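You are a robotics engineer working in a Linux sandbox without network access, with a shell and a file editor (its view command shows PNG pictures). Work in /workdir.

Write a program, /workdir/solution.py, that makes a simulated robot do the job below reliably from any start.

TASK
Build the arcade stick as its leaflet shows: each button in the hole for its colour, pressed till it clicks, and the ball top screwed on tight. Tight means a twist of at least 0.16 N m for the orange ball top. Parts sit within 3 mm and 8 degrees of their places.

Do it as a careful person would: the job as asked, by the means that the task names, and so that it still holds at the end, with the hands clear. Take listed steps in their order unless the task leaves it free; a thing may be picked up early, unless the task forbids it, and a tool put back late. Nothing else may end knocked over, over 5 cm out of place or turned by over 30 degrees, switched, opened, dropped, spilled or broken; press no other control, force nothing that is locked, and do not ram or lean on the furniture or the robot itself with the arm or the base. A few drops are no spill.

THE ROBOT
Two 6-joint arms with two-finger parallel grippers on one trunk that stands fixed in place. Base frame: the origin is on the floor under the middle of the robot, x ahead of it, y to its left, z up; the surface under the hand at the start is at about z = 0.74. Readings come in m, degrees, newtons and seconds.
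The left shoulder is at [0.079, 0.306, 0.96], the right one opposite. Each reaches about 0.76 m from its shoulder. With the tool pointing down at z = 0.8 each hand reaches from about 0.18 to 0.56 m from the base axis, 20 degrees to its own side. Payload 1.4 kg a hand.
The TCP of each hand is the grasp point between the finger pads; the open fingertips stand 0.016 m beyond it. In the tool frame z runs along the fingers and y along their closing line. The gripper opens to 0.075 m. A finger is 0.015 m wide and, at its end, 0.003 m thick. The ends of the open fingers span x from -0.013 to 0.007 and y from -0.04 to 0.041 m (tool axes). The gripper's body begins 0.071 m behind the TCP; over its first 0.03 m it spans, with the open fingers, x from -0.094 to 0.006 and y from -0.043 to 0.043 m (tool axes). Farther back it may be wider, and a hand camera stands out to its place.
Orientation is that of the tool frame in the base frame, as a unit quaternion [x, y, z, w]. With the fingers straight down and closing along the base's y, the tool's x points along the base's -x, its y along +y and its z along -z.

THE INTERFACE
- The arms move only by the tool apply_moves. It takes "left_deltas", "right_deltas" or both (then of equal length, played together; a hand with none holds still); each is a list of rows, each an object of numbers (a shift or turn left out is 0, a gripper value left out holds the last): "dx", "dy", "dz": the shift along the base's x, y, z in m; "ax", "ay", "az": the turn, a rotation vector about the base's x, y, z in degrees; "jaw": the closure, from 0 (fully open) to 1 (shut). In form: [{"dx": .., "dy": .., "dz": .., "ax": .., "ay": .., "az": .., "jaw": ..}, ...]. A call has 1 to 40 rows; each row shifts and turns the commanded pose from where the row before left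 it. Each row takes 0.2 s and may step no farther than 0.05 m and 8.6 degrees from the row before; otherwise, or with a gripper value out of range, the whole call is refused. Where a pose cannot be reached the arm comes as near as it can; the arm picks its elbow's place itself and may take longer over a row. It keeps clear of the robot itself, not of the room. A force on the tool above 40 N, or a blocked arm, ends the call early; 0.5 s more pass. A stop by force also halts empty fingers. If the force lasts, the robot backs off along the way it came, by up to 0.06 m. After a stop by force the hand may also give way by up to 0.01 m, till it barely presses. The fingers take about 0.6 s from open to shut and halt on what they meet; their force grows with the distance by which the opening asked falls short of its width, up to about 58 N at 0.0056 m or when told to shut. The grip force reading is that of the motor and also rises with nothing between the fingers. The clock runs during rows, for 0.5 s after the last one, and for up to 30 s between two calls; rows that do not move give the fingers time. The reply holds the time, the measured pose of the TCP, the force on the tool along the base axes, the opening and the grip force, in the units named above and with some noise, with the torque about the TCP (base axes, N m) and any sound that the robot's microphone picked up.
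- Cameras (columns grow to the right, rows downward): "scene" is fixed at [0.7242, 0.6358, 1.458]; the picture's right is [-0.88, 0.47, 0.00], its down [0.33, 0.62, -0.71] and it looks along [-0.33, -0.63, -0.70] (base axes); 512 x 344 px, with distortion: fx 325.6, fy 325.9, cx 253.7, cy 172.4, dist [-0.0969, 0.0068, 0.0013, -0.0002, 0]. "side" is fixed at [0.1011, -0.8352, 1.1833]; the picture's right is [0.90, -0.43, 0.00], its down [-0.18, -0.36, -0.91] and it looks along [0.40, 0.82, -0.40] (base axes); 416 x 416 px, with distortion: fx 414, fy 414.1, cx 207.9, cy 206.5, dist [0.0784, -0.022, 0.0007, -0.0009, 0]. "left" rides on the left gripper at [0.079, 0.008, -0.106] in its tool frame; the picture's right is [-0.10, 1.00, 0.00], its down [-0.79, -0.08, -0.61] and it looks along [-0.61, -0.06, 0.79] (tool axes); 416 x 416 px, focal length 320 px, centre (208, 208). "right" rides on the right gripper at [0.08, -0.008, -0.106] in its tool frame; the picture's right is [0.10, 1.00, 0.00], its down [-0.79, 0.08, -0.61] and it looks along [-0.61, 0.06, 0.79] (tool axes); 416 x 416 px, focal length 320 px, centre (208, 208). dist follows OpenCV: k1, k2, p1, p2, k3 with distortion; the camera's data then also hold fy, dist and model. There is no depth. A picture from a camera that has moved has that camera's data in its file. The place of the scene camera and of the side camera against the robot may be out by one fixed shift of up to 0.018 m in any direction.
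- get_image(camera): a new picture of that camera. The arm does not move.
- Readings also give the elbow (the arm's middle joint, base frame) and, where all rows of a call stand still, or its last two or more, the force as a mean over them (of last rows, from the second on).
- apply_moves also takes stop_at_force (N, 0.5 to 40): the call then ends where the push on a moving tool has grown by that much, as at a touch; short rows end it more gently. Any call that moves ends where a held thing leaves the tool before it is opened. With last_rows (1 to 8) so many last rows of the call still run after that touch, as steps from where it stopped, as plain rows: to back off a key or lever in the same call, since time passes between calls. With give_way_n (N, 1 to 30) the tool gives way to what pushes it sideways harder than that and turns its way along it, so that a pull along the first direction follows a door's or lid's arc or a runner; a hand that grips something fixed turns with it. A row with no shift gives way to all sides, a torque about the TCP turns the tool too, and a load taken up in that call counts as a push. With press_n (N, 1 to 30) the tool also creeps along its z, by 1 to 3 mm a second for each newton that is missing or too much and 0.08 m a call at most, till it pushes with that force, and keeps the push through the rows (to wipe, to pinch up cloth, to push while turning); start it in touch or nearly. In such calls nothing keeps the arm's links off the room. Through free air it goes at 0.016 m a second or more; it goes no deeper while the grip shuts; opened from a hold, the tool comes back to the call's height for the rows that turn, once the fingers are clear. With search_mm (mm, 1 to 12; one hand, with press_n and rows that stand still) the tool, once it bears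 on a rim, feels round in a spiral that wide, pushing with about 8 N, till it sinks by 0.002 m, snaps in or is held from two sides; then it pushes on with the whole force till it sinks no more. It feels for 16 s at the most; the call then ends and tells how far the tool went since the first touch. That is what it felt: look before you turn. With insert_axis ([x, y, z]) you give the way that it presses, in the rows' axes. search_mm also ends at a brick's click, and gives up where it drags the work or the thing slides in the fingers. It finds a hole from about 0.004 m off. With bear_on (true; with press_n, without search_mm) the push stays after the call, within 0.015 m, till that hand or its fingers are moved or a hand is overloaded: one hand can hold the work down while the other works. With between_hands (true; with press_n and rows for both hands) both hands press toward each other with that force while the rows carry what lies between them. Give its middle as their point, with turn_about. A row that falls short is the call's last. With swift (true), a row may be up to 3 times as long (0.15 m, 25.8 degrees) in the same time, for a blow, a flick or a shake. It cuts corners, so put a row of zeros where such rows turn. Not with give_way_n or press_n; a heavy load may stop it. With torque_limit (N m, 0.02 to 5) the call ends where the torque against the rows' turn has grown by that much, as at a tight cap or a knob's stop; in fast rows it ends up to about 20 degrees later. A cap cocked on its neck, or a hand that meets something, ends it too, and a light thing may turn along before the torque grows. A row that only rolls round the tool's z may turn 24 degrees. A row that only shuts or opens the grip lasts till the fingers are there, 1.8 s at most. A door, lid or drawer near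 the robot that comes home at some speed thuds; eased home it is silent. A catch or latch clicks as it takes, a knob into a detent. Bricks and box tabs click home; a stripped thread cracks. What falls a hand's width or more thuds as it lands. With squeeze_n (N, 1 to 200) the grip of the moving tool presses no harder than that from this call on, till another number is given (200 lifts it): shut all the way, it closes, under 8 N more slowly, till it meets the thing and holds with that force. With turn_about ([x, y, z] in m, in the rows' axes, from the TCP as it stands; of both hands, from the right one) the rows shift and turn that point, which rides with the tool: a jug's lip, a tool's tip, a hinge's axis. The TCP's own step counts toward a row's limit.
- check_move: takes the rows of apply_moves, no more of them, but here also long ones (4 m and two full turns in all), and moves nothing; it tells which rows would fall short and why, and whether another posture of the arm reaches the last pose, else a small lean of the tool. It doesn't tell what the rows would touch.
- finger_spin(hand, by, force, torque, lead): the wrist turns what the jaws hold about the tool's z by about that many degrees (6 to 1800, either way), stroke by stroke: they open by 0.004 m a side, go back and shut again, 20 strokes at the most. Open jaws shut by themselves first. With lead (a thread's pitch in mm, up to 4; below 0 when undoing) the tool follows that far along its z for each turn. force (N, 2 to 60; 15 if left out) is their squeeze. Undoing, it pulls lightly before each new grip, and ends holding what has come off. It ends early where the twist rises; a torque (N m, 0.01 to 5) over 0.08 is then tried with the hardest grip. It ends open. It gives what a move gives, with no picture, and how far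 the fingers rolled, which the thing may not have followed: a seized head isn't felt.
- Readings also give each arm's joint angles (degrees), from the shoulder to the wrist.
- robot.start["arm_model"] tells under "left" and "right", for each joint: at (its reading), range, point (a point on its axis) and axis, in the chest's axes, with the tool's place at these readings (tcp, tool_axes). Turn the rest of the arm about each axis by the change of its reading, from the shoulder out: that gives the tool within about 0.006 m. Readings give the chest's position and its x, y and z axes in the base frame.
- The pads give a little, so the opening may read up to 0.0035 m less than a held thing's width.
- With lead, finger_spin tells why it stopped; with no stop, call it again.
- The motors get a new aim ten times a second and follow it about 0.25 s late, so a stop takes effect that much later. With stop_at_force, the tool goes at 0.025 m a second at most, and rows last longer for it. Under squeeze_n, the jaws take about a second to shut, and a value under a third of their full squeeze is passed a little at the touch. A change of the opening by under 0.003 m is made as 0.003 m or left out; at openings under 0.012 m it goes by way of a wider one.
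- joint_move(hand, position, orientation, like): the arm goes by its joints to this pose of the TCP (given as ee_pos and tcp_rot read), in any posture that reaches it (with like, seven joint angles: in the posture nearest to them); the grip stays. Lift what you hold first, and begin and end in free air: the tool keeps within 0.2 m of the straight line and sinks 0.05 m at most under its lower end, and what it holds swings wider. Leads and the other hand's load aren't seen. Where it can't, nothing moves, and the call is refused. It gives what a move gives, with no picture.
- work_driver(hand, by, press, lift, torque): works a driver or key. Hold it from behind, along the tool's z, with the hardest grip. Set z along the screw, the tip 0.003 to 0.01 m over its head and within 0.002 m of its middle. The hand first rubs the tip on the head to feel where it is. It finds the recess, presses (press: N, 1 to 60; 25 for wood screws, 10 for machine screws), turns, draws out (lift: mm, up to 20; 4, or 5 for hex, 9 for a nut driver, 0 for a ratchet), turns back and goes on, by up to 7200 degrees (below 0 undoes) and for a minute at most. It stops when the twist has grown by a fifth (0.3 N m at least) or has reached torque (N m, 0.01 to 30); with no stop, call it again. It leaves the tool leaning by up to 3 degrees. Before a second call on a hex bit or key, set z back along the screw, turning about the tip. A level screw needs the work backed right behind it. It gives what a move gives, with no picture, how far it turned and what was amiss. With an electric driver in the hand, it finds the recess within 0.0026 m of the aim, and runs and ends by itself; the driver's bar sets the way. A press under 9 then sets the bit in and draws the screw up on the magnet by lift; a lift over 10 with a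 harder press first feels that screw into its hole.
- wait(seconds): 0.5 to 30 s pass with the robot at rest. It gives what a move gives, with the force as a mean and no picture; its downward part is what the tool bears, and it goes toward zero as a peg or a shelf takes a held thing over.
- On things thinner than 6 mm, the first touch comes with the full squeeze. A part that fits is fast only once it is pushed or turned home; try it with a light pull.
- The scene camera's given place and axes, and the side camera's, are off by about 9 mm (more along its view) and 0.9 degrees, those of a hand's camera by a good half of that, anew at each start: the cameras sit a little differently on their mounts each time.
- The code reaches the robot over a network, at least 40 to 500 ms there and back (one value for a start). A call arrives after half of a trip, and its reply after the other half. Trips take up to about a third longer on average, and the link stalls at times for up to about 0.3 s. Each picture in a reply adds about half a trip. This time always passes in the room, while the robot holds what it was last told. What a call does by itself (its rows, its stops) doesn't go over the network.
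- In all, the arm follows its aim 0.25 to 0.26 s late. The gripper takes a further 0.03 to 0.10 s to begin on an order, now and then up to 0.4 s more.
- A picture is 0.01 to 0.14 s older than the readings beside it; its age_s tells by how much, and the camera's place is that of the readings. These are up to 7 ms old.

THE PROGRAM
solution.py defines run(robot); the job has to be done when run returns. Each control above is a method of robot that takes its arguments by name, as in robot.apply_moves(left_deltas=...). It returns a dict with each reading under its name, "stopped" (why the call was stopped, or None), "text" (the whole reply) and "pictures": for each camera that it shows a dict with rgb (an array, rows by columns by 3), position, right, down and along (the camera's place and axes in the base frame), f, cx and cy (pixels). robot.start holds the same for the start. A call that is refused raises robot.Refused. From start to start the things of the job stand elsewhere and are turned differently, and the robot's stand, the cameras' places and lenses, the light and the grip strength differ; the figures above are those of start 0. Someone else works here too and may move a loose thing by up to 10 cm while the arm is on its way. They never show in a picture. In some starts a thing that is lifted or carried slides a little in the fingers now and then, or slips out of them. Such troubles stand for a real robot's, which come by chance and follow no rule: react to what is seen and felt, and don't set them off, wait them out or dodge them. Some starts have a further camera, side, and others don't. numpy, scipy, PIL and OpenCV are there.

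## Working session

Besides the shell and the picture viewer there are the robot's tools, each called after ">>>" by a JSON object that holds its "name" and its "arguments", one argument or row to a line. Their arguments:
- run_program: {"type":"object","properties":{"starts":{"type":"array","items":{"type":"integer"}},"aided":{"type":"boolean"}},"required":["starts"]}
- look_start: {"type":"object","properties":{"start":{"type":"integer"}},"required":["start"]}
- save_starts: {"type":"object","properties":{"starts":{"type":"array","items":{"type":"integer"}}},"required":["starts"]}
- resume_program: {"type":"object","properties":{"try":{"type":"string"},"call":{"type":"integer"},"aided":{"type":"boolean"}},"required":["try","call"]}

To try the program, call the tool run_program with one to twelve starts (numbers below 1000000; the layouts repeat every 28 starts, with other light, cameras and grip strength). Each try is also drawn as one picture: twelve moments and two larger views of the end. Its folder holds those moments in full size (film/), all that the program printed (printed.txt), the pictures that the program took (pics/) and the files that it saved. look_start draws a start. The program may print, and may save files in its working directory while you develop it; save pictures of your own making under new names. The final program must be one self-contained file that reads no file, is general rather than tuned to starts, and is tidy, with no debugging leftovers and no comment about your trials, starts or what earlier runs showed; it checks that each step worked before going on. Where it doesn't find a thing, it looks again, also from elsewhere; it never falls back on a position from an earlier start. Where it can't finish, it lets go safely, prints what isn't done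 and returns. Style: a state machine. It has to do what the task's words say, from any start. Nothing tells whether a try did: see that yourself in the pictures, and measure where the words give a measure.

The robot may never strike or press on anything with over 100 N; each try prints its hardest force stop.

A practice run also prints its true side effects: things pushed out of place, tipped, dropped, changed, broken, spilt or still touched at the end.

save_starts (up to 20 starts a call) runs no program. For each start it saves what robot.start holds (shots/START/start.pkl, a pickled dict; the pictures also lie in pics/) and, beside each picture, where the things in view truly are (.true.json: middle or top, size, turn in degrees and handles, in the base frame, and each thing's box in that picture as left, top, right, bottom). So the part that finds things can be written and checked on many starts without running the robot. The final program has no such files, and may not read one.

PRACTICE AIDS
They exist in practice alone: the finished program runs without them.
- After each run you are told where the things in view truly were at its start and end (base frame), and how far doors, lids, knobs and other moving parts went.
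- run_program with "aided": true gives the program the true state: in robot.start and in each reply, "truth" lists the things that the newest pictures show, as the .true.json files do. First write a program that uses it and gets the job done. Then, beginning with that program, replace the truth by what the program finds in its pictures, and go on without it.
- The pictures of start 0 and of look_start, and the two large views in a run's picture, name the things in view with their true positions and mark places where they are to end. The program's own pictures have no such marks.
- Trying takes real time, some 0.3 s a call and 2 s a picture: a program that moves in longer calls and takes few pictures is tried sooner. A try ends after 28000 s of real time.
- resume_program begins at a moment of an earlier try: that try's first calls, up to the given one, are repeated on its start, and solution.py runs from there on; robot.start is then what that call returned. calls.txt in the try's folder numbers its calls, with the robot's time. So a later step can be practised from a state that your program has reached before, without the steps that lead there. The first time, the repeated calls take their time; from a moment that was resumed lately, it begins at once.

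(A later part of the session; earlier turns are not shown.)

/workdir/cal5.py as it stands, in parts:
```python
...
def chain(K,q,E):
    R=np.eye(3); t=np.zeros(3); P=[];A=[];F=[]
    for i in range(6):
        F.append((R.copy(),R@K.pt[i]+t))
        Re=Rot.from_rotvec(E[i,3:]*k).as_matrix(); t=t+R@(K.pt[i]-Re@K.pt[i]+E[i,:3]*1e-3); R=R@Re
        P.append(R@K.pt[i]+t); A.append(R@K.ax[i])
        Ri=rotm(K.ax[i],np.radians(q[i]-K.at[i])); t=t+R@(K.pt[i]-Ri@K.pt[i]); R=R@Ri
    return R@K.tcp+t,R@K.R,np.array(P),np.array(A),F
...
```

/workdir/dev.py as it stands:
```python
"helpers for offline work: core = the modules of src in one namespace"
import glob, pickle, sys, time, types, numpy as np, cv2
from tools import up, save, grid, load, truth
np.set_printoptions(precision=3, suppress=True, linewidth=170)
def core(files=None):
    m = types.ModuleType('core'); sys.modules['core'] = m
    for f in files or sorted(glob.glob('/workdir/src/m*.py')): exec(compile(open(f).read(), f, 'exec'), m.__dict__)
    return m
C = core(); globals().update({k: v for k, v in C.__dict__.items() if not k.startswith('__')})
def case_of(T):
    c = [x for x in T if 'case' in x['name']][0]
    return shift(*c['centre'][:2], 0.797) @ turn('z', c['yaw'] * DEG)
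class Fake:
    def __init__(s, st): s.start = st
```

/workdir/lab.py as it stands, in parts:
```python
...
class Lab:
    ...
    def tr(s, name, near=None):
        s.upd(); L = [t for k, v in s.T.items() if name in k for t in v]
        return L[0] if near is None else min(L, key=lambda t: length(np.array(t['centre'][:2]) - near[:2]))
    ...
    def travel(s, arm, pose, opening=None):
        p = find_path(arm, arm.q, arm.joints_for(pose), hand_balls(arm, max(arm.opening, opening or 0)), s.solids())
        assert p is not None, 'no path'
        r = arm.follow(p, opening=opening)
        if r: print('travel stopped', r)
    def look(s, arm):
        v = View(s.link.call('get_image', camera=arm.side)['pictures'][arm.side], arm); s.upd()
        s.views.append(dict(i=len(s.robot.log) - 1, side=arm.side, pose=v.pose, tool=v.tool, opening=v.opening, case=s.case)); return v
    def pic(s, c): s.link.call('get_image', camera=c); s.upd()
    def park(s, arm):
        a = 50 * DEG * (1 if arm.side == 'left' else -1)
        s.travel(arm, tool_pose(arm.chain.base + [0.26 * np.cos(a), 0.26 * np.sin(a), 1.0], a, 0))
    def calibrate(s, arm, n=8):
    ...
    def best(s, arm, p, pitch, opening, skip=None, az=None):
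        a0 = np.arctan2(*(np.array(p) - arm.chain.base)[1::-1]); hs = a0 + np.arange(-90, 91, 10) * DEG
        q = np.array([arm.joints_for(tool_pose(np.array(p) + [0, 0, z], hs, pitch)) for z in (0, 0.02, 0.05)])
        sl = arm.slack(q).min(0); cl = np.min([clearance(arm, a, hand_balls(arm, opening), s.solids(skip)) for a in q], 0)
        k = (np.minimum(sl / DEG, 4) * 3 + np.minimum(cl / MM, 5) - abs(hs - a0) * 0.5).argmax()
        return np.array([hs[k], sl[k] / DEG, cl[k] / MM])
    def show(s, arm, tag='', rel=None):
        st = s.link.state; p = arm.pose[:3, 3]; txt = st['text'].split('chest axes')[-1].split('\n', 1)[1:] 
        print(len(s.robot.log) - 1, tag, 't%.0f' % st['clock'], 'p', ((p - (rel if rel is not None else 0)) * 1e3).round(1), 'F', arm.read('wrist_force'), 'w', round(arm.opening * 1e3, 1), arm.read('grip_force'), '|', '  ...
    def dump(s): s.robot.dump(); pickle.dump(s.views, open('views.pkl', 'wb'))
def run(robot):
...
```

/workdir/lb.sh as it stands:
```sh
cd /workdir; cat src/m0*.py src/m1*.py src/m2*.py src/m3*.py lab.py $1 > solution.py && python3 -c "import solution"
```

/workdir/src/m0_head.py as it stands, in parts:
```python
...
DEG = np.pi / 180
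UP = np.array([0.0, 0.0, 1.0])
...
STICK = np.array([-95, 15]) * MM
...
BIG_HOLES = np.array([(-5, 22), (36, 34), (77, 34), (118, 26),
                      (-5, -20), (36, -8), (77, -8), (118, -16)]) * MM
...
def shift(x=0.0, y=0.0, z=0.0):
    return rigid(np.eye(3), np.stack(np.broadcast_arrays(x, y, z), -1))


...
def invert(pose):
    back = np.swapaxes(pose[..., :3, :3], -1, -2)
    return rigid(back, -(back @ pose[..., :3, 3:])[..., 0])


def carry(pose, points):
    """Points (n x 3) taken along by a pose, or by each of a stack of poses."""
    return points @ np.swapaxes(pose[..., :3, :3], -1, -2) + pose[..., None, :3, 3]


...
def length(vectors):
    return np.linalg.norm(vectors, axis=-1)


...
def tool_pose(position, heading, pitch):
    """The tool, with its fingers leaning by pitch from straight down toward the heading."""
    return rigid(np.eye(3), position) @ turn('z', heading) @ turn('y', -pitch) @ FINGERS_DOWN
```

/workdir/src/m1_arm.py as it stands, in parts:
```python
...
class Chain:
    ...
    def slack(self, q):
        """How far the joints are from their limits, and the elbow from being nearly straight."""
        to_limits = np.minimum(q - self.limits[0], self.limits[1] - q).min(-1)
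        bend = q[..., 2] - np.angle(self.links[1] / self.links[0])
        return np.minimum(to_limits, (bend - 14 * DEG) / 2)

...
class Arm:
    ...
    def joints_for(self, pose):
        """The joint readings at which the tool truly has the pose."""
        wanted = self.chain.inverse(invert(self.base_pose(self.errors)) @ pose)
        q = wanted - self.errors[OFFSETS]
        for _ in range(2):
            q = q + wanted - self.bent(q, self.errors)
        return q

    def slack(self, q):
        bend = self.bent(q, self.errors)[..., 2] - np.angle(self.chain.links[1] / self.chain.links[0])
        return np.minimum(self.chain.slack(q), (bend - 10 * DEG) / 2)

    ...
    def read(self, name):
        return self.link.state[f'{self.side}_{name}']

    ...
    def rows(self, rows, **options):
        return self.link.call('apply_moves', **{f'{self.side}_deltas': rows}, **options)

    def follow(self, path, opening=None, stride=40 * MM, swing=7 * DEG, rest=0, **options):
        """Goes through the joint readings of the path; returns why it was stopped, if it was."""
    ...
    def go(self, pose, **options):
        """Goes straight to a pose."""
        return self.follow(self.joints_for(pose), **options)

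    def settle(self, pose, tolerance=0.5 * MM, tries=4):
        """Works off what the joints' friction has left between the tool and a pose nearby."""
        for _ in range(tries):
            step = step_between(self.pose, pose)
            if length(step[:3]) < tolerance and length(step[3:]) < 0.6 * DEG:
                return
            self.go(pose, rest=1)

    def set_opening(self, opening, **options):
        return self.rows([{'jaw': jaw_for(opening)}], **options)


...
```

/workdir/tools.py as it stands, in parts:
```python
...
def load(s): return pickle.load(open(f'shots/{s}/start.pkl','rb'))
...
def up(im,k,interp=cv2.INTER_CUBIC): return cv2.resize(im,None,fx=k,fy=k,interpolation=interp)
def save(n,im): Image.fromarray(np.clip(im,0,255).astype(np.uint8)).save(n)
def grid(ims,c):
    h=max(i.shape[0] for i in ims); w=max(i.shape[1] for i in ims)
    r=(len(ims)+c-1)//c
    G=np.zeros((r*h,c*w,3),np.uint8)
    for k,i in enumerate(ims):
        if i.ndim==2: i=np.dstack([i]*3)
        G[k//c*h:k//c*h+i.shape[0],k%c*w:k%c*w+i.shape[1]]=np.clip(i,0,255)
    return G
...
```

```bash
cd /workdir && cat runs/009_start0/printed.txt | cut -c1-330
```

```text
cal right [1.4 2.1 2.5 2.9 1.4 2.4 3.1 2.6 4.4] [ 0.  -0.3 -0.4 -0.2  0.  -1.7]
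red pitch 14.999999999999998 [-0.   42.55 13.59] [ 0.4   6.84 13.59]
23 hover t66 p [ 0.1 -0.1 81.3] F [0.4, 1.5, -0.6] w 48.1 0.0 | 
24 down t68 p [ 1.  -0.6  2.3] F [0.0, 0.2, 0.3] w 48.1 0.0 | 
28 settled t72 p [-0.6 -0.  -0.9] F [-0.2, -0.4, 0.4] w 48.1 0.1 | 
30 shut t74 p [-0.7  0.6 -0.7] F [0.2, 1.2, 2.7] w 32.0 9.6 | 
36 over t84 p [ 0.2 -0.8  5.6] F [-0.5, 0.6, 0.1] w 32.0 9.8 | 
40 over t88 p [-0.7 -0.4  3.1] F [0.4, 0.7, 0.3] w 32.0 9.2 | 
   truth [ 1.77 -0.84 20.  ] 0
42 in t90 p [-0.8 -1.  -1. ] F [0.0, -0.3, 0.6] w 32.0 9.8 | stopped in row 8 (right hand): the force on the tool changed by as much as was asked; the commanded pose now lies on the row's line, as far along as the tool got
   truth [ 0.77 -1.84 17.  ] 0
44 search t104 p [ -9.   -0.8 -12.7] F [1.4, -0.2, -0.7] w 32.0 9.5 | stopped in row 3 (right hand): it sank and bears again, or is held from two sides; the commanded pose is now the measured one
   truth [-4.23 -1.84 10.  ] 26
46 open t105 p [ -8.5  -1.9 -12.5] F [-0.3, 0.9, 0.3] w 40.0 0.0 | 
   truth [-3.23 -0.84  8.  ] 23
55 press t114 p [-1.3 -0.3  3.3] F [-0.4, -0.6, -0.1] w 0.0 31.3 | stopped in row 4 (right hand): the force on the tool changed by as much as was asked; the commanded pose now lies on the row's line, as far along as the tool got
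   truth [-3.23 -0.84  8.  ] 23
56 press t115 p [-0.5 -0.3  2.9] F [1.9, 0.7, 1.0] w 0.0 31.6 | 
   truth [-3.23 -0.84  8.  ] 23
57 press t116 p [-0.5 -0.4  2. ] F [-1.0, 0.1, 3.5] w 0.0 31.5 | 
   truth [-3.23 -0.84  8.  ] 23
58 press t117 p [-0.6 -0.3  2.3] F [2.0, 0.3, 4.4] w 0.0 31.8 | 
   truth [-3.23 -0.84  8.  ] 23
   truth [-3.23 -0.84  8.  ] 23 [0.782, 0.829]
green pitch 0.0 [-0.22 31.47 15.  ] [-1.33  5.96 15.  ]
66 hover t126 p [ 2.3 -0.5 81.3] F [0.2, 0.4, 0.0] w 47.3 0.1 | 
67 down t128 p [ 2.  -1.6  3.1] F [-0.6, 1.3, -0.5] w 47.3 0.0 | 
71 settled t132 p [-1.6  0.  -1.4] F [0.1, -0.5, -0.5] w 47.3 0.1 | 
73 shut t134 p [-0.5 -1.1  0.5] F [1.3, -0.6, 0.7] w 32.2 28.4 | 
79 over t142 p [-0.  -0.9  4.2] F [-2.6, -0.6, -0.1] w 32.2 28.5 | 
83 over t146 p [-1.   0.5  4.3] F [0.7, -0.2, 1.2] w 32.2 28.1 | 
   truth [ 0.09 -3.32 22.  ] 0
85 in t148 p [-0.9 -0.4 -2.4] F [-2.9, -1.2, -0.4] w 32.2 28.1 | stopped in row 8 (right hand): the force on the tool changed by as much as was asked; the commanded pose now lies on the row's line, as far along as the tool got
   truth [-0.91 -3.32 15.  ] 0
87 search t152 p [ -1.    1.9 -12.8] F [-0.7, 0.4, -0.1] w 32.2 28.1 | stopped in row 3 (right hand): it sank and bears again, or is held from two sides; the commanded pose is now the measured one
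   truth [-0.91 -0.32  5.  ] 0
89 open t153 p [ -0.2   1.9 -13.2] F [-1.7, 0.6, 0.1] w 40.3 0.0 | 
   truth [ 0.09 -0.32 -5.  ] 0
97 press t161 p [0.1 0.4 3.1] F [0.2, -1.0, 0.7] w 0.0 25.1 | stopped in row 4 (right hand): the force on the tool changed by as much as was asked; the commanded pose now lies on the row's line, as far along as the tool got
   truth [ 0.09 -0.32 -5.  ] 0
98 press t162 p [ 0.5 -1.   2.1] F [2.0, 0.0, 1.6] w 0.0 24.5 | 
   truth [ 0.09 -0.32 -5.  ] 0
99 press t163 p [-0.2  0.6  1.3] F [0.1, 0.0, 2.9] w 0.0 24.5 | 
   truth [ 0.09 -0.32 -5.  ] 0
100 press t164 p [-0.2  0.5  1.1] F [-0.3, -0.5, 4.8] w 0.0 25.0 | 
   truth [ 0.09 -0.32 -5.  ] 0
   truth [-0.91 -0.32 -5.  ] 0 [0.775, 0.808]
blue pitch 0.0 [-0.46 25.49  8.43] [-0.88  4.17  6.61]
106 hover t172 p [ 1.4 -0.7 81. ] F [-0.3, -0.4, 0.3] w 47.0 0.0 | 
107 down t173 p [ 2.  -1.3  4.1] F [0.0, -0.8, 0.7] w 47.0 0.2 | 
111 settled t177 p [ 0.1 -0.5  0. ] F [0.3, 0.1, 0.0] w 47.0 0.2 | 
113 shut t179 p [ 0.6 -0.6  0. ] F [-0.2, 0.0, 0.5] w 31.9 13.7 | 
119 over t187 p [ 0.3 -0.2  5.9] F [-1.2, 0.4, 0.0] w 31.9 13.8 | 
120 over t188 p [ 0.  -0.   5.1] F [-0.6, 0.6, 0.1] w 31.9 13.4 | 
   truth [ 0.23 -1.8  22.  ] 0
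122 in t191 p [ -0.2   0.5 -14.8] F [-0.3, -0.5, 4.0] w 31.9 13.8 | 
   truth [-0.77 -0.8   3.  ] 0
124 open t192 p [ -0.8   0.9 -13.8] F [0.1, 1.0, -1.2] w 40.0 0.1 | 
   truth [-0.77 -0.8  -5.  ] 0
131 press t200 p [ 0.2 -0.1  3.5] F [0.4, -0.9, -0.5] w 0.0 31.9 | stopped in row 6 (right hand): the force on the tool changed by as much as was asked; the commanded pose now lies on the row's line, as far along as the tool got
   truth [-0.77 -0.8  -5.  ] 0
132 press t201 p [2.  0.3 1.7] F [1.2, 0.7, 2.5] w 0.0 32.0 | 
   truth [-0.77 -0.8  -5.  ] 0
133 press t202 p [1.9 1.1 1.3] F [-2.6, -0.6, 2.4] w 0.0 31.9 | 
   truth [-0.77 -0.8  -5.  ] 0
134 press t204 p [2.2 0.5 1.3] F [0.9, -0.9, 6.1] w 0.0 31.6 | 
   truth [ 0.23 -0.8  -5.  ] 0
   truth [-0.77 -0.8  -5.  ] 0 [0.775, 0.808]
red pitch 0.0 [-0.17  9.35 15.  ] [ 0.27  4.93 14.65]
143 hover t211 p [ 1.8 -0.9 81.3] F [-0.1, 0.4, -0.1] w 47.2 0.1 | 
144 down t212 p [ 1.3 -0.6  2.2] F [0.0, 0.9, -0.3] w 47.2 0.1 | 
148 settled t216 p [-1.2  0.7 -2. ] F [0.3, -0.1, -0.7] w 47.2 0.0 | 
150 shut t218 p [-0.3  1.1  0.2] F [0.4, 0.0, -0.3] w 31.5 57.5 | 
156 over t224 p [-1.7 -1.2  7.2] F [-2.9, -1.6, 0.2] w 31.5 58.5 | 
160 over t228 p [0.4 0.2 4.8] F [0.1, -0.8, 0.1] w 31.5 57.7 | 
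   truth [ 3.03 -0.53 24.  ] 0
162 in t230 p [ -2.3  -0.3 -12.5] F [0.8, -0.5, -0.3] w 31.5 57.9 | stopped in row 10 (right hand): the force on the tool changed by as much as was asked; the commanded pose now lies on the row's line, as far along as the tool got
   truth [ 0.03 -0.53  7.  ] 0
164 open t232 p [ -1.1   0.1 -12.8] F [-0.4, -0.7, -0.6] w 39.4 0.1 | 
   truth [ 0.03 -0.53 -5.  ] 0
173 press t240 p [1.6 0.2 2.5] F [0.9, 1.1, -0.8] w 0.0 44.5 | stopped in row 3 (right hand): the force on the tool changed by as much as was asked; the commanded pose now lies on the row's line, as far along as the tool got
   truth [ 0.03 -0.53 -5.  ] 0
174 press t241 p [ 1.4 -0.1  1.4] F [0.3, 0.0, 2.9] w 0.0 44.9 | 
   truth [ 0.03 -0.53 -5.  ] 0
175 press t242 p [1.3 0.2 1. ] F [0.2, 0.3, 5.2] w 0.0 44.8 | 
   truth [ 0.03 -0.53 -5.  ] 0
176 press t243 p [ 1.3 -0.   1. ] F [0.0, 0.0, 5.0] w 0.0 44.2 | 
   truth [ 0.03 -0.53 -5.  ] 0
   truth [ 0.03 -0.53 -5.  ] 0 [0.775, 0.808]
```

```bash
cd /workdir && cat > lg.py <<'EOF'
from dev import *
def log(run): return pickle.load(open(f'/workdir/runs/{run}/log.pkl','rb'))
def extra(r):
    return [l for l in r['text'].split('\n') if not l.startswith(('clock','left_','right_','chest')) and 'joints allow' not in l]
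def pics(L,idx,k=1,crop=None,cols=4,name='v/a.png',gamma=0.7):
    ims=[]
    for i in idx:
        im=list(L[i][2]['pictures'].values())[0]['rgb']
        if crop: im=im[crop[1]:crop[3],crop[0]:crop[2]]
        im=(255*(up(im,k)/255.).clip(0,1)**gamma).astype(np.uint8); cv2.putText(im,str(i),(4,16),0,0.6,(255,255,0),2); ims.append(im)
    save(name,grid(ims,cols))
EOF
python3 - <<'EOF'
from lg import *
L=log('009_start0')
for i,(n,k,r) in enumerate(L):
    e=[x[:150] for x in extra(r) if not x.startswith('stopped')]
    if e and n!='get_image': print(i,e)
cmd=None
for i,(n,k,r) in enumerate(L):
    if n=='apply_moves' and 'right_deltas' in k and (19<i<42 or 62<i<84):
        d=np.array([[x.get(a,0) for a in('dx','dy','dz')] for x in k['right_deltas']]).sum(0)
        cmd=np.array(r['right_ee_pos']) if cmd is None or i==63 else cmd+d
        print(i,len(k['right_deltas']),'d',(d*1e3).round(1),'read-cmd',((r['right_ee_pos']-cmd)*1e3).round(1),'moved',((r['right_ee_pos']-last)*1e3).round(1),r['right_joint angles'])
    if 'right_ee_pos' in r: last=np.array(r['right_ee_pos'])
print([i for i,x in enumerate(L) if x[0]=='get_image'])
pics(L,[23,29,31,35,41,43,45,48,84,86,88,136],k=2,crop=(108,90,308,290))
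EOF
```

```text
44 ['the right tool went since the first touch: [-0.0096, -0.0011, -0.0106]']
87 ['the right tool went since the first touch: [-0.0004, 0.0025, -0.0108]']
21 39 d [-137.6 -205.7  -67.9] read-cmd [0. 0. 0.] moved [-138.5 -205.4  -68. ] [0.1, 13.2, 0.0, 128.5, 24.4, 90.1, -2.0]
22 2 d [ 0.9 -0.3  0.1] read-cmd [ 0.2 -0.1  0. ] moved [ 1.1 -0.4  0.1] [-0.2, 13.2, 0.0, 128.6, 24.1, 90.0, -1.5]
24 4 d [ -0.7   0.1 -49.7] read-cmd [ 1.2 -0.7  2.3] moved [  0.3  -0.5 -47.4] [-0.2, 20.8, 0.0, 132.7, 11.6, 90.0, -1.4]
25 2 d [-1.   0.6 -2.3] read-cmd [ 0.3 -0.4  2. ] moved [-1.9  0.9 -2.5] [0.0, 21.3, 0.0, 132.7, 11.8, 90.2, -1.3]
26 2 d [ 0.9 -0.3  0.2] read-cmd [-0.1 -0.7  1. ] moved [ 0.5 -0.5 -0.8] [-0.1, 21.5, 0.0, 132.5, 11.7, 90.1, -1.8]
27 2 d [0.4 0.2 1. ] read-cmd [ 0.7 -1.   0.8] moved [ 1.2 -0.1  0.9] [-0.3, 21.7, 0.0, 132.0, 12.4, 89.9, -1.7]
28 2 d [-0.8  0.3  0.1] read-cmd [ 0.1 -1.  -0. ] moved [-1.4  0.3 -0.7] [0.0, 21.5, 0.0, 132.6, 11.7, 90.2, -1.7]
30 1 d [0. 0. 0.] read-cmd [-0.  -0.4  0.2] moved [-0.1  0.6  0.2] [0.0, 21.4, 0.0, 132.7, 11.7, 90.0, -1.5]
32 3 d [ 1.2 -0.6 50.3] read-cmd [-1.   0.2 -0.9] moved [ 0.2  0.  49.2] [-0.1, 13.2, 0.0, 128.7, 24.0, 89.9, -1.5]
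34 33 d [178.8 199.7  49.9] read-cmd [ 0.7 -0.9  2.6] moved [180.4 198.6  53.4] [22.7, 56.8, 0.0, 44.8, 63.1, 90.1, -1.7]
36 3 d [ -1.8   1.1 -38.5] read-cmd [ 0.9 -1.7  3.3] moved [ -1.6   0.3 -37.9] [22.7, 57.6, 0.0, 51.9, 55.7, 89.6, -1.8]
37 2 d [-0.2  0.8 -0.6] read-cmd [ 1.1 -1.9  2.6] moved [ 0.   0.6 -1.3] [22.9, 58.0, 0.0, 51.4, 56.1, 89.9, -1.7]
38 2 d [-0.2  0.2  0.7] read-cmd [ 1.2 -1.7  2.3] moved [-0.2  0.4  0.4] [22.9, 58.0, 0.0, 51.3, 56.1, 89.9, -1.7]
39 2 d [-0.  -0.2  0.3] read-cmd [ 1.3 -1.4  2. ] moved [0.1 0.1 0. ] [22.9, 58.0, 0.0, 51.3, 56.1, 89.9, -1.7]
40 2 d [-0.1 -0.3  0.3] read-cmd [ 0.6 -1.8  0.2] moved [-0.8 -0.7 -1.6] [22.9, 57.9, 0.0, 51.8, 55.8, 89.9, -1.7]
63 2 d [-1.1 -0.1  1.4] read-cmd [0. 0. 0.] moved [-1.7  0.9  1.3] [-12.3, 38.7, 0.0, 90.3, 51.8, 90.0, -1.3]
64 2 d [ 0.6 -1.   0.1] read-cmd [-0.7  0.8 -0.1] moved [-0.1 -0.2  0. ] [-12.3, 38.7, 0.0, 90.2, 51.8, 90.0, -1.3]
65 2 d [ 0.7 -0.8  0.1] read-cmd [-0.3  0.7  0.1] moved [ 1.1 -0.9  0.4] [-12.3, 38.7, 0.0, 90.0, 51.8, 90.0, -1.9]
67 4 d [ -0.7   0.2 -50.1] read-cmd [ 1.7 -0.9  3.2] moved [  1.3  -1.4 -47. ] [-12.4, 43.8, 0.0, 93.2, 43.2, 90.2, -1.6]
68 2 d [-2.   1.6 -3.1] read-cmd [ 0.6 -1.3  2.4] moved [-3.1  1.2 -3.9] [-12.4, 44.3, 0.0, 93.4, 43.2, 90.1, -1.4]
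69 2 d [1.1 0.4 0.8] read-cmd [-0.3 -0.7  1.3] moved [ 0.2  0.9 -0.3] [-12.3, 44.3, 0.0, 93.4, 43.2, 90.1, -1.3]
70 2 d [ 0.9 -0.5  1.1] read-cmd [ 0.2 -0.8 -0.6] moved [ 1.4 -0.6 -0.7] [-12.4, 44.3, 0.0, 93.6, 42.7, 89.8, -1.4]
71 2 d [-0.5  0.1  1.8] read-cmd [-1.4 -0.8 -1.9] moved [-2.1  0.1  0.5] [-12.3, 44.3, 0.0, 93.5, 43.2, 90.2, -1.7]
73 1 d [0. 0. 0.] read-cmd [-0.3 -1.9 -0.1] moved [ 1.1 -1.1  1.8] [-12.4, 44.1, 0.0, 93.3, 43.3, 90.3, -1.6]
75 3 d [ 0.8  1.  49.3] read-cmd [-1.5 -0.8 -2. ] moved [-0.4  2.1 47.4] [-12.2, 39.0, 0.0, 90.3, 51.8, 90.2, -1.5]
77 24 d [121.8 193.7  49.3] read-cmd [ 0.8 -2.4  2.4] moved [124.1 192.1  53.8] [8.3, 59.4, 0.0, 40.4, 80.3, 90.3, 82.5]
79 3 d [ -2.6   1.6 -39.5] read-cmd [ 0.8 -3.2  1.6] moved [ -2.6   0.7 -40.3] [8.4, 59.3, 0.0, 49.9, 71.5, 90.0, 83.1]
80 2 d [0.  0.9 0.8] read-cmd [ 0.6 -3.4  0.9] moved [-0.1  0.7  0.1] [8.4, 59.2, 0.0, 50.0, 71.4, 90.1, 83.2]
81 2 d [0.1 0.2 0.7] read-cmd [ 0.4 -3.6  0.1] moved [-0.1  0.   0. ] [8.5, 59.2, 0.0, 50.0, 71.4, 90.1, 83.2]
82 2 d [0.2 0.2 0.7] read-cmd [ 1.  -2.4  1.6] moved [0.8 1.4 2.2] [8.5, 59.3, 0.0, 49.5, 71.7, 89.6, 82.8]
83 2 d [-0.6 -1.2 -1.5] read-cmd [-0.1 -1.9  1. ] moved [-1.6 -0.7 -2.1] [8.5, 59.4, 0.0, 49.8, 71.7, 89.9, 82.8]
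[3, 5, 7, 10, 12, 14, 16, 18, 19, 20, 23, 29, 31, 33, 35, 41, 43, 45, 48, 60, 61, 66, 72, 74, 76, 78, 84, 86, 88, 91, 102, 103, 106, 112, 114, 116, 118, 121, 123, 126, 136, 137, 143, 149, 151, 153, 155, 161, 163, 166, 178]
```

View /workdir/v/a.png

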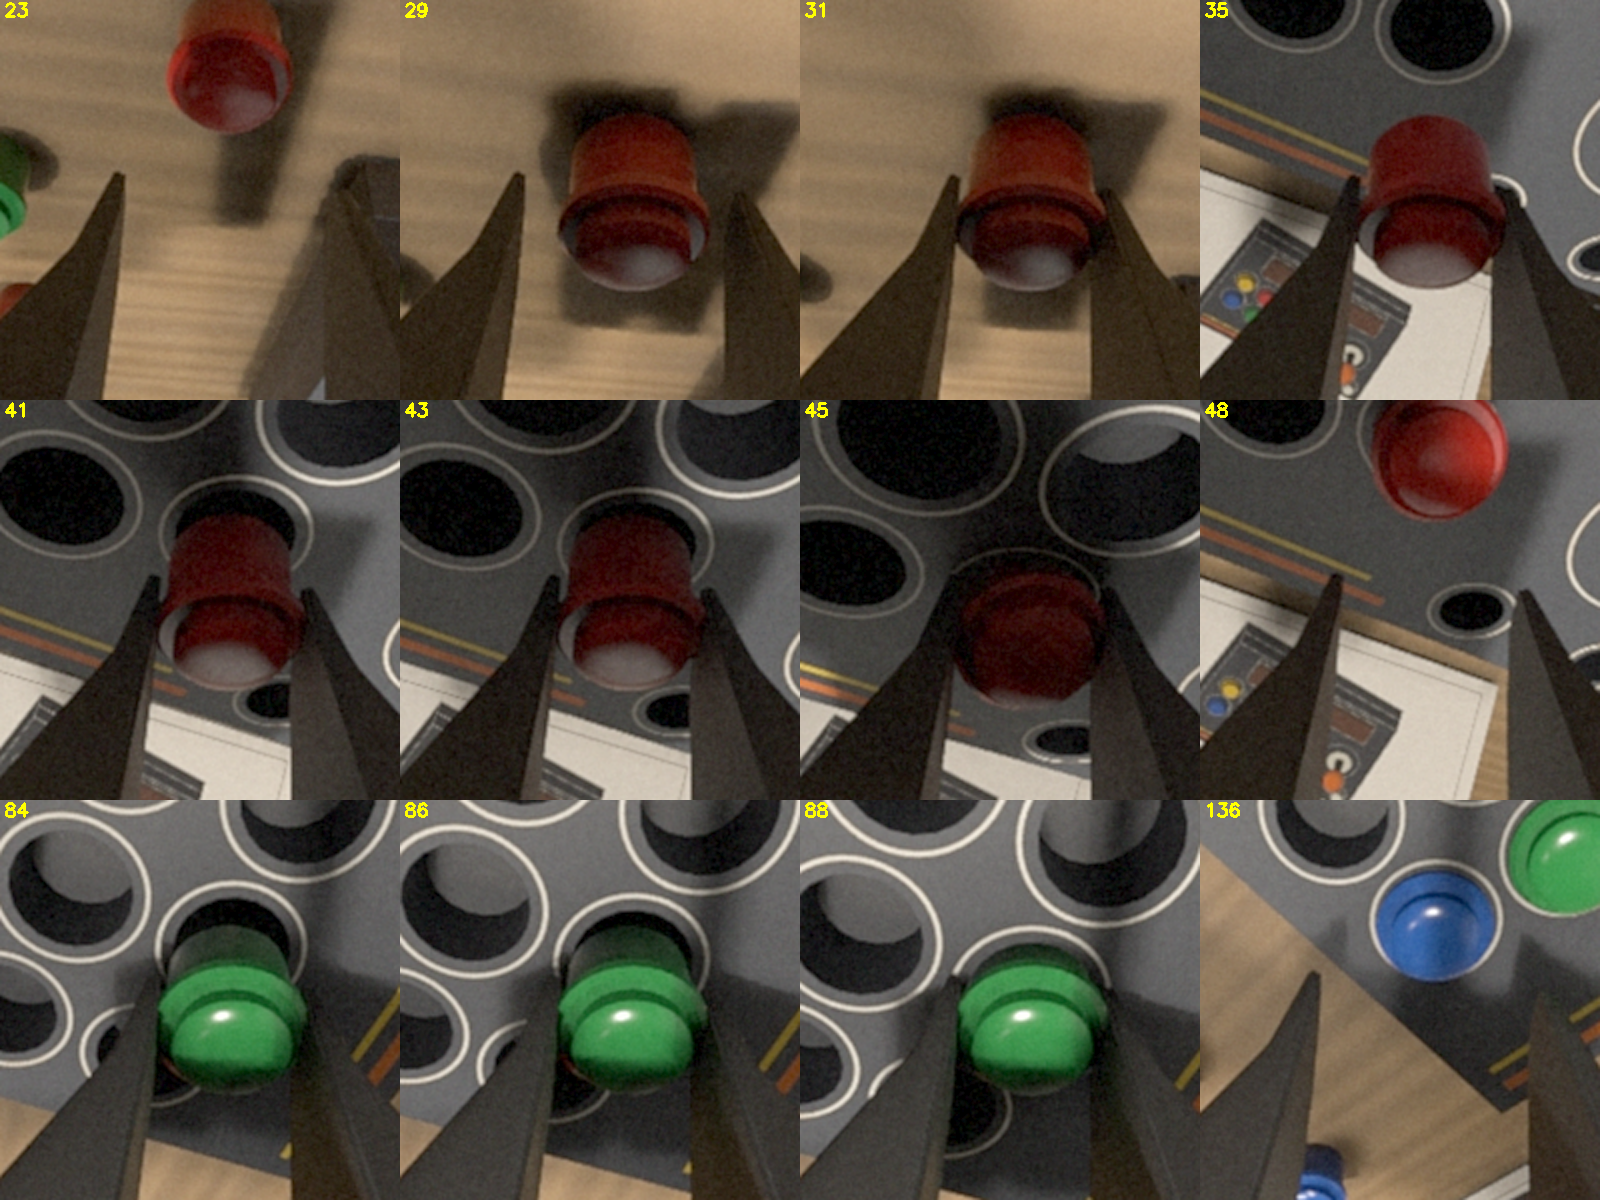

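```bash
cd /workdir && python3 - <<'EOF'
s=open('lab.py').read()
s=s.replace("txt = st['text'].split('chest axes')[-1].split('\\n', 1)[1:] ","txt = [l.split('; the commanded')[0] for l in st['text'].split('\\n') if not l.startswith(('clock','left_','right_','chest')) and 'joints allow' not in l]")
s=s.replace("'w', round(arm.opening","'Tz', arm.read('ft_torque')[2], 'w', round(arm.opening")
s=s.replace("    def dump(s): s.robot.dump()","""    def rel(s, name, to):
        t = s.tr(name, to); d = (np.array(t['centre']) - to) * 1e3; print('     truth', d.round(1), 'tilt', t['tilt'], 'yaw', t['yaw']); return d * 1e-3
    def plan(s, arm, p, dest, opening, lo=0):
        for pitch in np.arange(lo, 55, 5) * DEG:
            a = s.best(arm, p + 0.006 * UP, pitch, opening, p); b = s.best(arm, dest + 0.006 * UP, pitch, opening, dest)
            if min(a[1], b[1]) > 2.5: break
        print('plan', pitch / DEG, a, b); return pitch, a[0], b[0]
    def grab(s, arm, G, opening, squeeze=200):
        s.travel(arm, shift(z=0.05) @ G, opening); s.look(arm); arm.go(shift(z=0.015) @ G, stride=0.015); s.look(arm); arm.go(G, stride=0.008); arm.settle(G, tries=2); s.look(arm)
        arm.set_opening(0, squeeze_n=squeeze); s.show(arm, 'shut', G[:3, 3]); s.look(arm); arm.go(shift(z=0.05) @ G, stride=0.02); s.look(arm)
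    def dump(s): s.robot.dump()""")
open('lab.py','w').write(s)
EOF
cat > e2.py <<'EOF'
def experiment(L):
    L.park(L.arms['left']); arm = L.arms['right']; L.calibrate(arm); L.pic('scene')
    t = min(L.T['red arcade button'], key=lambda t: length(np.array(t['centre']) - arm.chain.base))
    p = np.r_[t['centre'][:2], 0.74]; hole = carry(L.case, np.r_[BIG_HOLES[6], 0][None])[0]
    pitch, a, b = L.plan(arm, p + 0.023 * UP, hole + 0.023 * UP, 0.048)
    G = lambda c, h, z=0: tool_pose(c + (0.023 + z) * UP, h, pitch) @ shift(-0.002, 0, -0.008)
    L.grab(arm, G(p, a), 0.048); L.travel(arm, G(hole, b, 0.04)); arm.go(G(hole, b, 0.005), stride=0.015); L.look(arm)
    d = L.rel('red', hole); arm.go(shift(-d[0], -d[1], -0.018) @ arm.pose, stride=0.003, stop_at_force=5); L.show(arm, 'in', G(hole, b)[:3, 3]); L.look(arm)
    if L.rel('red', hole)[2] > 0.012:
        arm.rows([{'dx': 0}] * 3, press_n=4, search_mm=4, insert_axis=[0, 0, -1]); L.show(arm, 'search', G(hole, b)[:3, 3]); L.look(arm); L.rel('red', hole)
    arm.set_opening(0.040); arm.go(G(hole, b, 0.03), stride=0.02); L.look(arm); L.rel('red', hole)
    Q = lambda z: tool_pose(hole + (0.011 + z + 0.006 * np.sin(pitch)) * UP, b, pitch) @ shift(0, 0, -0.016)
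    arm.go(Q(0.02), opening=0, rest=3); arm.go(Q(0.003))
    for f in (5, 8, 11, 14, 18, 22, 26, 30):
        arm.rows([{'dx': 0}] * 8, press_n=f, insert_axis=[0, 0, -1]) if 0 else arm.rows([{'dx': 0}] * 8, press_n=f)
        L.show(arm, 'press %d' % f, Q(0)[:3, 3]); L.rel('red', hole)
        if 'click' in L.link.state['text']: break
    arm.go(Q(0.05), opening=0.05); L.look(arm); L.rel('red', hole); L.park(arm)
    arm = L.arms['left']; L.calibrate(arm); L.pic('scene'); st = carry(L.case, np.r_[STICK, 0][None])[0]
    # cover
    p = np.r_[L.tr('cover')['centre'][:2], 0.74]; pitch, a, b = L.plan(arm, p + 0.02 * UP, st + 0.06 * UP, 0.03)
    G = lambda c, h, z=0: tool_pose(c + (0.021 + z) * UP, h, pitch) @ shift(-0.001, 0, -0.006)
    L.grab(arm, G(p, a), 0.03, 20); arm.go(G(p, a, 0.08) @ shift(z=-0.06)); L.travel(arm, G(st, b, 0.07)); L.look(arm); arm.go(G(st, b, 0.046), stride=0.01); L.look(arm)
    d = L.rel('cover', st); arm.go(shift(-d[0], -d[1], 0) @ arm.pose); L.look(arm); d = L.rel('cover', st)
    arm.go(shift(-d[0], -d[1], -0.035) @ arm.pose, stride=0.003, stop_at_force=5); L.show(arm, 'on', G(st, b)[:3, 3]); L.look(arm); d = L.rel('cover', st)
    if d[2] > 0.04:
        arm.rows([{'dx': 0}] * 3, press_n=3, search_mm=3, insert_axis=[0, 0, -1]); L.show(arm, 'search', G(st, b)[:3, 3]); L.look(arm); L.rel('cover', st)
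    arm.set_opening(0.03); L.show(arm, 'open'); arm.go(G(st, b, 0.06), stride=0.02); L.look(arm); L.rel('cover', st)
    # washer
    L.pic('scene'); p = np.r_[L.tr('washer')['centre'][:2], 0.755]; pitch, a, b = L.plan(arm, p + 0.01 * UP, st + 0.04 * UP, 0.056)
    G = lambda c, h, z=0: tool_pose(c + z * UP, h, pitch) @ shift(-0.001, 0, -0.010)
    L.grab(arm, G(p, a), 0.056, 20); L.travel(arm, G(st, b, 0.07)); L.look(arm); arm.go(G(st, b, 0.046), stride=0.01); L.look(arm)
    d = L.rel('washer', st); arm.go(shift(-d[0], -d[1], -0.01) @ arm.pose, stride=0.003); L.look(arm); d = L.rel('washer', st)
    arm.go(shift(-d[0], -d[1], -0.024) @ arm.pose, stride=0.003, stop_at_force=5); L.show(arm, 'on', G(st, b)[:3, 3]); L.look(arm); d = L.rel('washer', st)
    arm.set_opening(0.056); L.show(arm, 'open'); arm.go(G(st, b, 0.06), stride=0.02); L.look(arm); L.rel('washer', st)
    # ball
    L.pic('scene'); p = np.r_[L.tr('ball')['centre'][:2], 0.756]; pitch, a, b = L.plan(arm, p, st + 0.057 * UP, 0.048)
    G = lambda c, h, z=0: tool_pose(c + z * UP, h, pitch) @ shift(-0.001, 0, -0.005)
    L.grab(arm, G(p, a), 0.048, 200); arm.go(G(p, a, 0.08) @ shift(z=-0.06)); L.travel(arm, G(st, b, 0.085)); L.look(arm); arm.go(G(st, b, 0.062), stride=0.01); L.look(arm)
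    d = L.rel('ball', st); arm.go(shift(-d[0], -d[1], 0) @ arm.pose); L.look(arm); d = L.rel('ball', st)
    arm.go(shift(-d[0], -d[1], -0.02) @ arm.pose, stride=0.002, stop_at_force=5); L.show(arm, 'on', G(st, b)[:3, 3]); L.look(arm); d = L.rel('ball', st)
    c = st + d * UP; inh = invert(arm.pose) @ shift(*c)
    hs = np.arange(-150, 150, 5) * DEG; ok = arm.slack(arm.joints_for(G(c, hs))) > 2 * DEG; hi, lo = hs[ok].max(), hs[ok].min(); print('range', lo / DEG, hi / DEG, b / DEG)
    start = b
    for k in range(14):
        path = arm.joints_for(G(c, np.linspace(start, lo, int((start - lo) / (6 * DEG)) + 2)[1:], -0.002))
        r = arm.follow(path, torque_limit=0.3); L.show(arm, 'turn', G(c, lo)[:3, 3]); L.look(arm); d = L.rel('ball', st); c = st + d * UP
        arm.set_opening(0.046); L.rel('ball', st)
        if r: break
        arm.follow(arm.joints_for(G(c, np.linspace(lo, hi, 12)))); arm.settle(G(c, hi), tries=1); arm.set_opening(0, squeeze_n=20); start = hi
    arm.go(G(c, lo, 0.04)); L.look(arm)
EOF
sh lb.sh e2.py
```

```text
(no output)
```

>>> {"name": "run_program", "arguments": {
  "starts": [0],
  "aided": true
}}

```text
start 0: the program ran to its end; ended at 325 s after 172 calls; force stops 1, the hardest at 40 N; side effects: none; picture: runs/010_start0/film.png
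truly, at the start (base frame, m): grey arcade stick case middle [0.509, -0.104, 0.789], turned -93.0 degrees; black shaft cover middle [0.661, 0.073, 0.755], turned -107.0 degrees; white dust washer middle [0.583, 0.175, 0.755], turned -90.0 degrees; wooden palm rest middle [0.439, 0.281, 0.748], turned -1.0 degrees; red arcade button middle [0.356, -0.301, 0.756], turned 46.0 degrees; yellow arcade button middle [0.593, 0.372, 0.756], turned -7.0 degrees; green arcade button middle [0.417, -0.379, 0.756], turned -136.0 degrees; blue arcade button middle [0.417, -0.476, 0.756], turned 83.0 degrees; green arcade button middle [0.295, 0.099, 0.756], turned -25.0 degrees; blue arcade button middle [0.604, -0.377, 0.756], turned -157.0 degrees; red arcade button middle [0.512, -0.377, 0.756], turned -20.0 degrees; yellow arcade button middle [0.398, 0.125, 0.756], turned -175.0 degrees; small white arcade button middle [0.344, -0.201, 0.756], turned 179.0 degrees; small purple arcade button middle [0.748, 0.136, 0.756], turned -99.0 degrees; orange ball top middle [0.664, 0.144, 0.756], turned -2.0 degrees; black pickup middle [0.43, -0.54, 0.757], turned -90.0 degrees
truly, at the end (base frame, m): grey arcade stick case middle [0.509, -0.104, 0.789], turned -93.0 degrees; black shaft cover middle [0.529, -0.01, 0.811], turned 176.0 degrees; white dust washer middle [0.529, -0.012, 0.825], turned 169.0 degrees; wooden palm rest middle [0.439, 0.281, 0.748], turned -1.0 degrees; red arcade button middle [0.497, -0.181, 0.791], turned 61.0 degrees; yellow arcade button middle [0.593, 0.372, 0.756], turned -7.0 degrees; green arcade button middle [0.417, -0.379, 0.756], turned -136.0 degrees; blue arcade button middle [0.417, -0.476, 0.756], turned 83.0 degrees; green arcade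 button middle [0.295, 0.099, 0.756], turned -25.0 degrees; blue arcade button middle [0.604, -0.377, 0.756], turned -157.0 degrees; red arcade button middle [0.512, -0.377, 0.756], turned -20.0 degrees; yellow arcade button middle [0.398, 0.125, 0.756], turned -175.0 degrees; small white arcade button middle [0.344, -0.201, 0.756], turned 179.0 degrees; small purple arcade button middle [0.748, 0.136, 0.756], turned -99.0 degrees; orange ball top middle [0.489, -0.099, 0.805], turned -118.0 degrees; lever parts board middle [0.555, 0.175, 0.747], turned -90.0 degrees
tilt 1 yaw -120.0
87 search t199 p [ 0.7  4.9 -9.4] F [-4.1, -0.9, 4.9] Tz -0.04 w 13.7 16.5 | the left tool went since the first touch: [0.0001, 0.0005, -0.0006]
     truth [ 0.7 -1.  15. ] tilt 2 yaw -125.0
89 open t200 p [527.9   0.6 810.9] F [-1.4, -0.9, 4.2] Tz -0.02 w 29.5 0.0 | 
     truth [ 0.7 -0.  14. ] tilt 0 yaw -165.0
plan 25.0 [-0.23 19.63 -0.25] [-0.58  4.63 20.  ]
101 shut t212 p [ 1.3 -0.2 -0.3] F [0.4, -0.2, 0.2] Tz 0.0 w 39.8 16.1 | 
     truth [-1.3  1.  43. ] tilt 1 yaw -109.0
     truth [ 1.7 -1.  40. ] tilt 0 yaw -109.0
111 on t222 p [ 4.5 -2.8 28.7] F [-3.7, 1.8, -0.6] Tz 0.03 w 38.2 16.6 | stopped in row 9 (left hand): the force on the tool changed by as much as was asked
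     truth [ 2.7 -2.  31. ] tilt 13 yaw -102.0
113 open t223 p [530.5  -9.8 832.3] F [0.6, 0.9, 0.5] Tz -0.01 w 56.2 0.0 | 
     truth [ 1.7 -1.  28. ] tilt 46 yaw -111.0
plan 35.0 [-0.25  6.34  5.17] [-0.58 17.67 19.99]
125 shut t234 p [ 0.6  0.3 -2.2] F [-1.7, 0.8, 0.8] Tz -0.01 w 32.2 58.2 | 
     truth [ 2.7 -2.  73. ] tilt 1 yaw -20.0
     truth [-1.3  1.  64. ] tilt 1 yaw -20.0
136 on t244 p [ 1.8 -1.2 54. ] F [0.0, 0.9, 0.5] Tz 0.01 w 32.2 57.9 | 
     truth [ 3.7 -3.  58. ] tilt 2 yaw -20.0
range -95.0 25.0 -33.44172999771249
138 turn t247 p [-1.2 -1.2 -4.1] F [-2.4, 1.7, 0.7] Tz 0.04 w 32.2 58.4 | 
     truth [-3.3 -5.  57. ] tilt 0 yaw -82.0
     truth [-40.3 -89.    8. ] tilt 50 yaw -121.0
144 turn t263 p [-1.6 -2.   1.6] F [-4.0, 2.2, 0.6] Tz 0.01 w 0.0 15.9 | 
     truth [-40.3 -89.    8. ] tilt 51 yaw -120.0
     truth [-40.3 -89.    8. ] tilt 51 yaw -120.0
150 turn t277 p [-2.3 -1.7  3.1] F [1.3, -0.9, 0.1] Tz 0.08 w 25.2 20.6 | stops so far: 1, the hardest at 40 N
     truth [-40.3 -89.    8. ] tilt 51 yaw -120.0
     truth [-40.3 -89.    8. ] tilt 51 yaw -120.0
156 turn t292 p [ 3.4 -7.3  3.6] F [0.0, -0.3, 1.9] Tz 0.04 w 22.7 17.5 | stops so far: 1, the hardest at 40 N
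     truth [-40.3 -89.    8. ] tilt 51 yaw -120.0
     truth [-40.3 -89.    8. ] tilt 51 yaw -120.0
162 turn t306 p [ 0.7 -7.5  5.7] F [1.1, -0.6, 6.7] Tz 0.07 w 35.8 17.2 | stops so far: 1, the hardest at 40 N
     truth [-40.3 -89.    8. ] tilt 51 yaw -119.0
     truth [-40.3 -89.    8. ] tilt 51 yaw -119.0
168 turn t321 p [ 3.5 -6.7  3.6] F [-2.1, 1.0, 1.6] Tz 0.07 w 26.3 15.2 | stops so far: 1, the hardest at 40 N stopped in row 9 (left hand): the torque grew by the amount asked
     truth [-40.3 -89.    8. ] tilt 53 yaw -118.0
     truth [-40.3 -89.    8. ] tilt 53 yaw -118.0
```

```bash
cd /workdir && head -42 runs/010_start0/printed.txt | cut -c1-250; python3 - <<'EOF'
from lg import *
L=log('010_start0')
I=[i for i,x in enumerate(L) if x[0]=='get_image' and x[1]['camera']=='left' and i>65]; print(I)
pics(L,[i for i in I if i<140][:30:1][::1][:30],k=1.6,crop=(128,80,288,270),cols=6)
EOF
```

```text
cal right [1.5 1.8 2.5 2.8 1.5 2.4 3.2 2.7 4.1] [ 0.  -0.3 -0.5 -0.1  0.  -1.6]
plan 0.0 [-0.   42.35 13.  ] [ 0.27  5.31 13.  ]
26 shut t68 p [-0.2 -0.1 -1.1] F [-0.3, -0.4, 1.8] Tz 0.01 w 31.1 57.9 | 
     truth [ 3.  -1.5 24. ] tilt 0 yaw 61.0
33 in t79 p [ -2.    0.8 -14.2] F [1.1, 0.4, 2.1] Tz 0.01 w 31.1 58.3 | 
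     truth [-1.  -0.5  3. ] tilt 0 yaw 61.0
     truth [ 0.  -0.5 -5. ] tilt 0 yaw 61.0
40 press 5 t85 p [2.  0.5 1.6] F [1.5, 0.5, 3.7] Tz -0.02 w 0.0 42.7 | 
     truth [ 0.  -0.5 -5. ] tilt 0 yaw 61.0
41 press 8 t88 p [2.  0.3 1.2] F [2.5, 1.2, 7.8] Tz 0.01 w 0.0 42.4 | 
     truth [ 0.  -0.5 -5. ] tilt 0 yaw 61.0
42 press 11 t90 p [ 2.2  0.2 -0. ] F [1.8, 0.9, 9.8] Tz -0.01 w 0.0 42.4 | heard: snap
     truth [ 0.  -0.5 -6. ] tilt 0 yaw 61.0
43 press 14 t92 p [ 1.9  0.6 -1. ] F [-0.3, 0.6, 9.5] Tz 0.0 w 0.0 42.7 | 
     truth [ 0.  -0.5 -6. ] tilt 0 yaw 61.0
44 press 18 t94 p [ 1.8  0.3 -1.2] F [-0.7, 0.8, 16.3] Tz -0.01 w 0.0 41.6 | 
     truth [ 0.  -0.5 -6. ] tilt 0 yaw 61.0
45 press 22 t96 p [ 1.7  0.1 -1.7] F [-0.7, -0.8, 21.7] Tz 0.02 w 0.0 42.7 | 
     truth [ 0.  -0.5 -6. ] tilt 0 yaw 61.0
46 press 26 t98 p [ 1.5  0.4 -2.6] F [-2.1, -1.1, 23.8] Tz 0.02 w 0.0 42.8 | 
     truth [ 0.  -0.5 -6. ] tilt 0 yaw 61.0
47 press 30 t101 p [ 1.7  0.8 -3.1] F [-1.7, -0.4, 27.3] Tz -0.01 w 0.0 42.7 | 
     truth [ 0.  -0.5 -6. ] tilt 0 yaw 61.0
     truth [ 0.  -0.5 -6. ] tilt 0 yaw 61.0
cal left [0.9 1.4 1.6 2.1 1.1 1.7 2.8 1.9 1.4] [-0.1  0.  -0.1  1.6 -0.8 -4. ]
plan 40.0 [-0.36  6.98  5.58] [-0.58 22.58 13.87]
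74 shut t169 p [-0.7  0.  -4.9] F [0.6, -0.1, -0.3] Tz -0.01 w 13.7 17.2 | 
     truth [ 2.7 -2.  76. ] tilt 1 yaw -120.0
     truth [-2.3  1.  67. ] tilt 0 yaw -120.0
85 on t180 p [-1.1  2.  24.5] F [0.5, 0.0, -0.5] Tz 0.0 w 13.7 16.7 | stopped in row 12 (left hand): the force on the tool changed by as much as was asked
     truth [-0.3 -0.  46. ] tilt 1 yaw -120.0
87 search t199 p [ 0.7  4.9 -9.4] F [-4.1, -0.9, 4.9] Tz -0.04 w 13.7 16.5 | the left tool went since the first touch: [0.0001, 0.0005, -0.0006]
     truth [ 0.7 -1.  15. ] tilt 2 yaw -125.0
89 open t200 p [527.9   0.6 810.9] F [-1.4, -0.9, 4.2] Tz -0.02 w 29.5 0.0 | 
     truth [ 0.7 -0.  14. ] tilt 0 yaw -165.0
plan 25.0 [-0.23 19.63 -0.25] [-0.58  4.63 20.  ]
101 shut t212 p [ 1.3 -0.2 -0.3] F [0.4, -0.2, 0.2] Tz 0.0 w 39.8 16.1 | 
     truth [-1.3  1.  43. ] tilt 1 yaw -109.0
     truth [ 1.7 -1.  40. ] tilt 0 yaw -109.0
111 on t222 p [ 4.5 -2.8 28.7] F [-3.7, 1.8, -0.6] Tz 0.03 w 38.2 16.6 | stopped in row 9 (left hand): the force on the tool changed by as much as was asked
     truth [ 2.7 -2.  31. ] tilt 13 yaw -102.0
113 open t223 p [530.5  -9.8 832.3] F [0.6, 0.9, 0.5] Tz -0.01 w 56.2 0.0 | 
[66, 69, 71, 73, 75, 77, 80, 82, 84, 86, 88, 91, 94, 96, 100, 102, 104, 106, 108, 110, 112, 115, 118, 120, 124, 126, 128, 131, 133, 135, 137, 139, 145, 151, 157, 163, 169, 172]
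```

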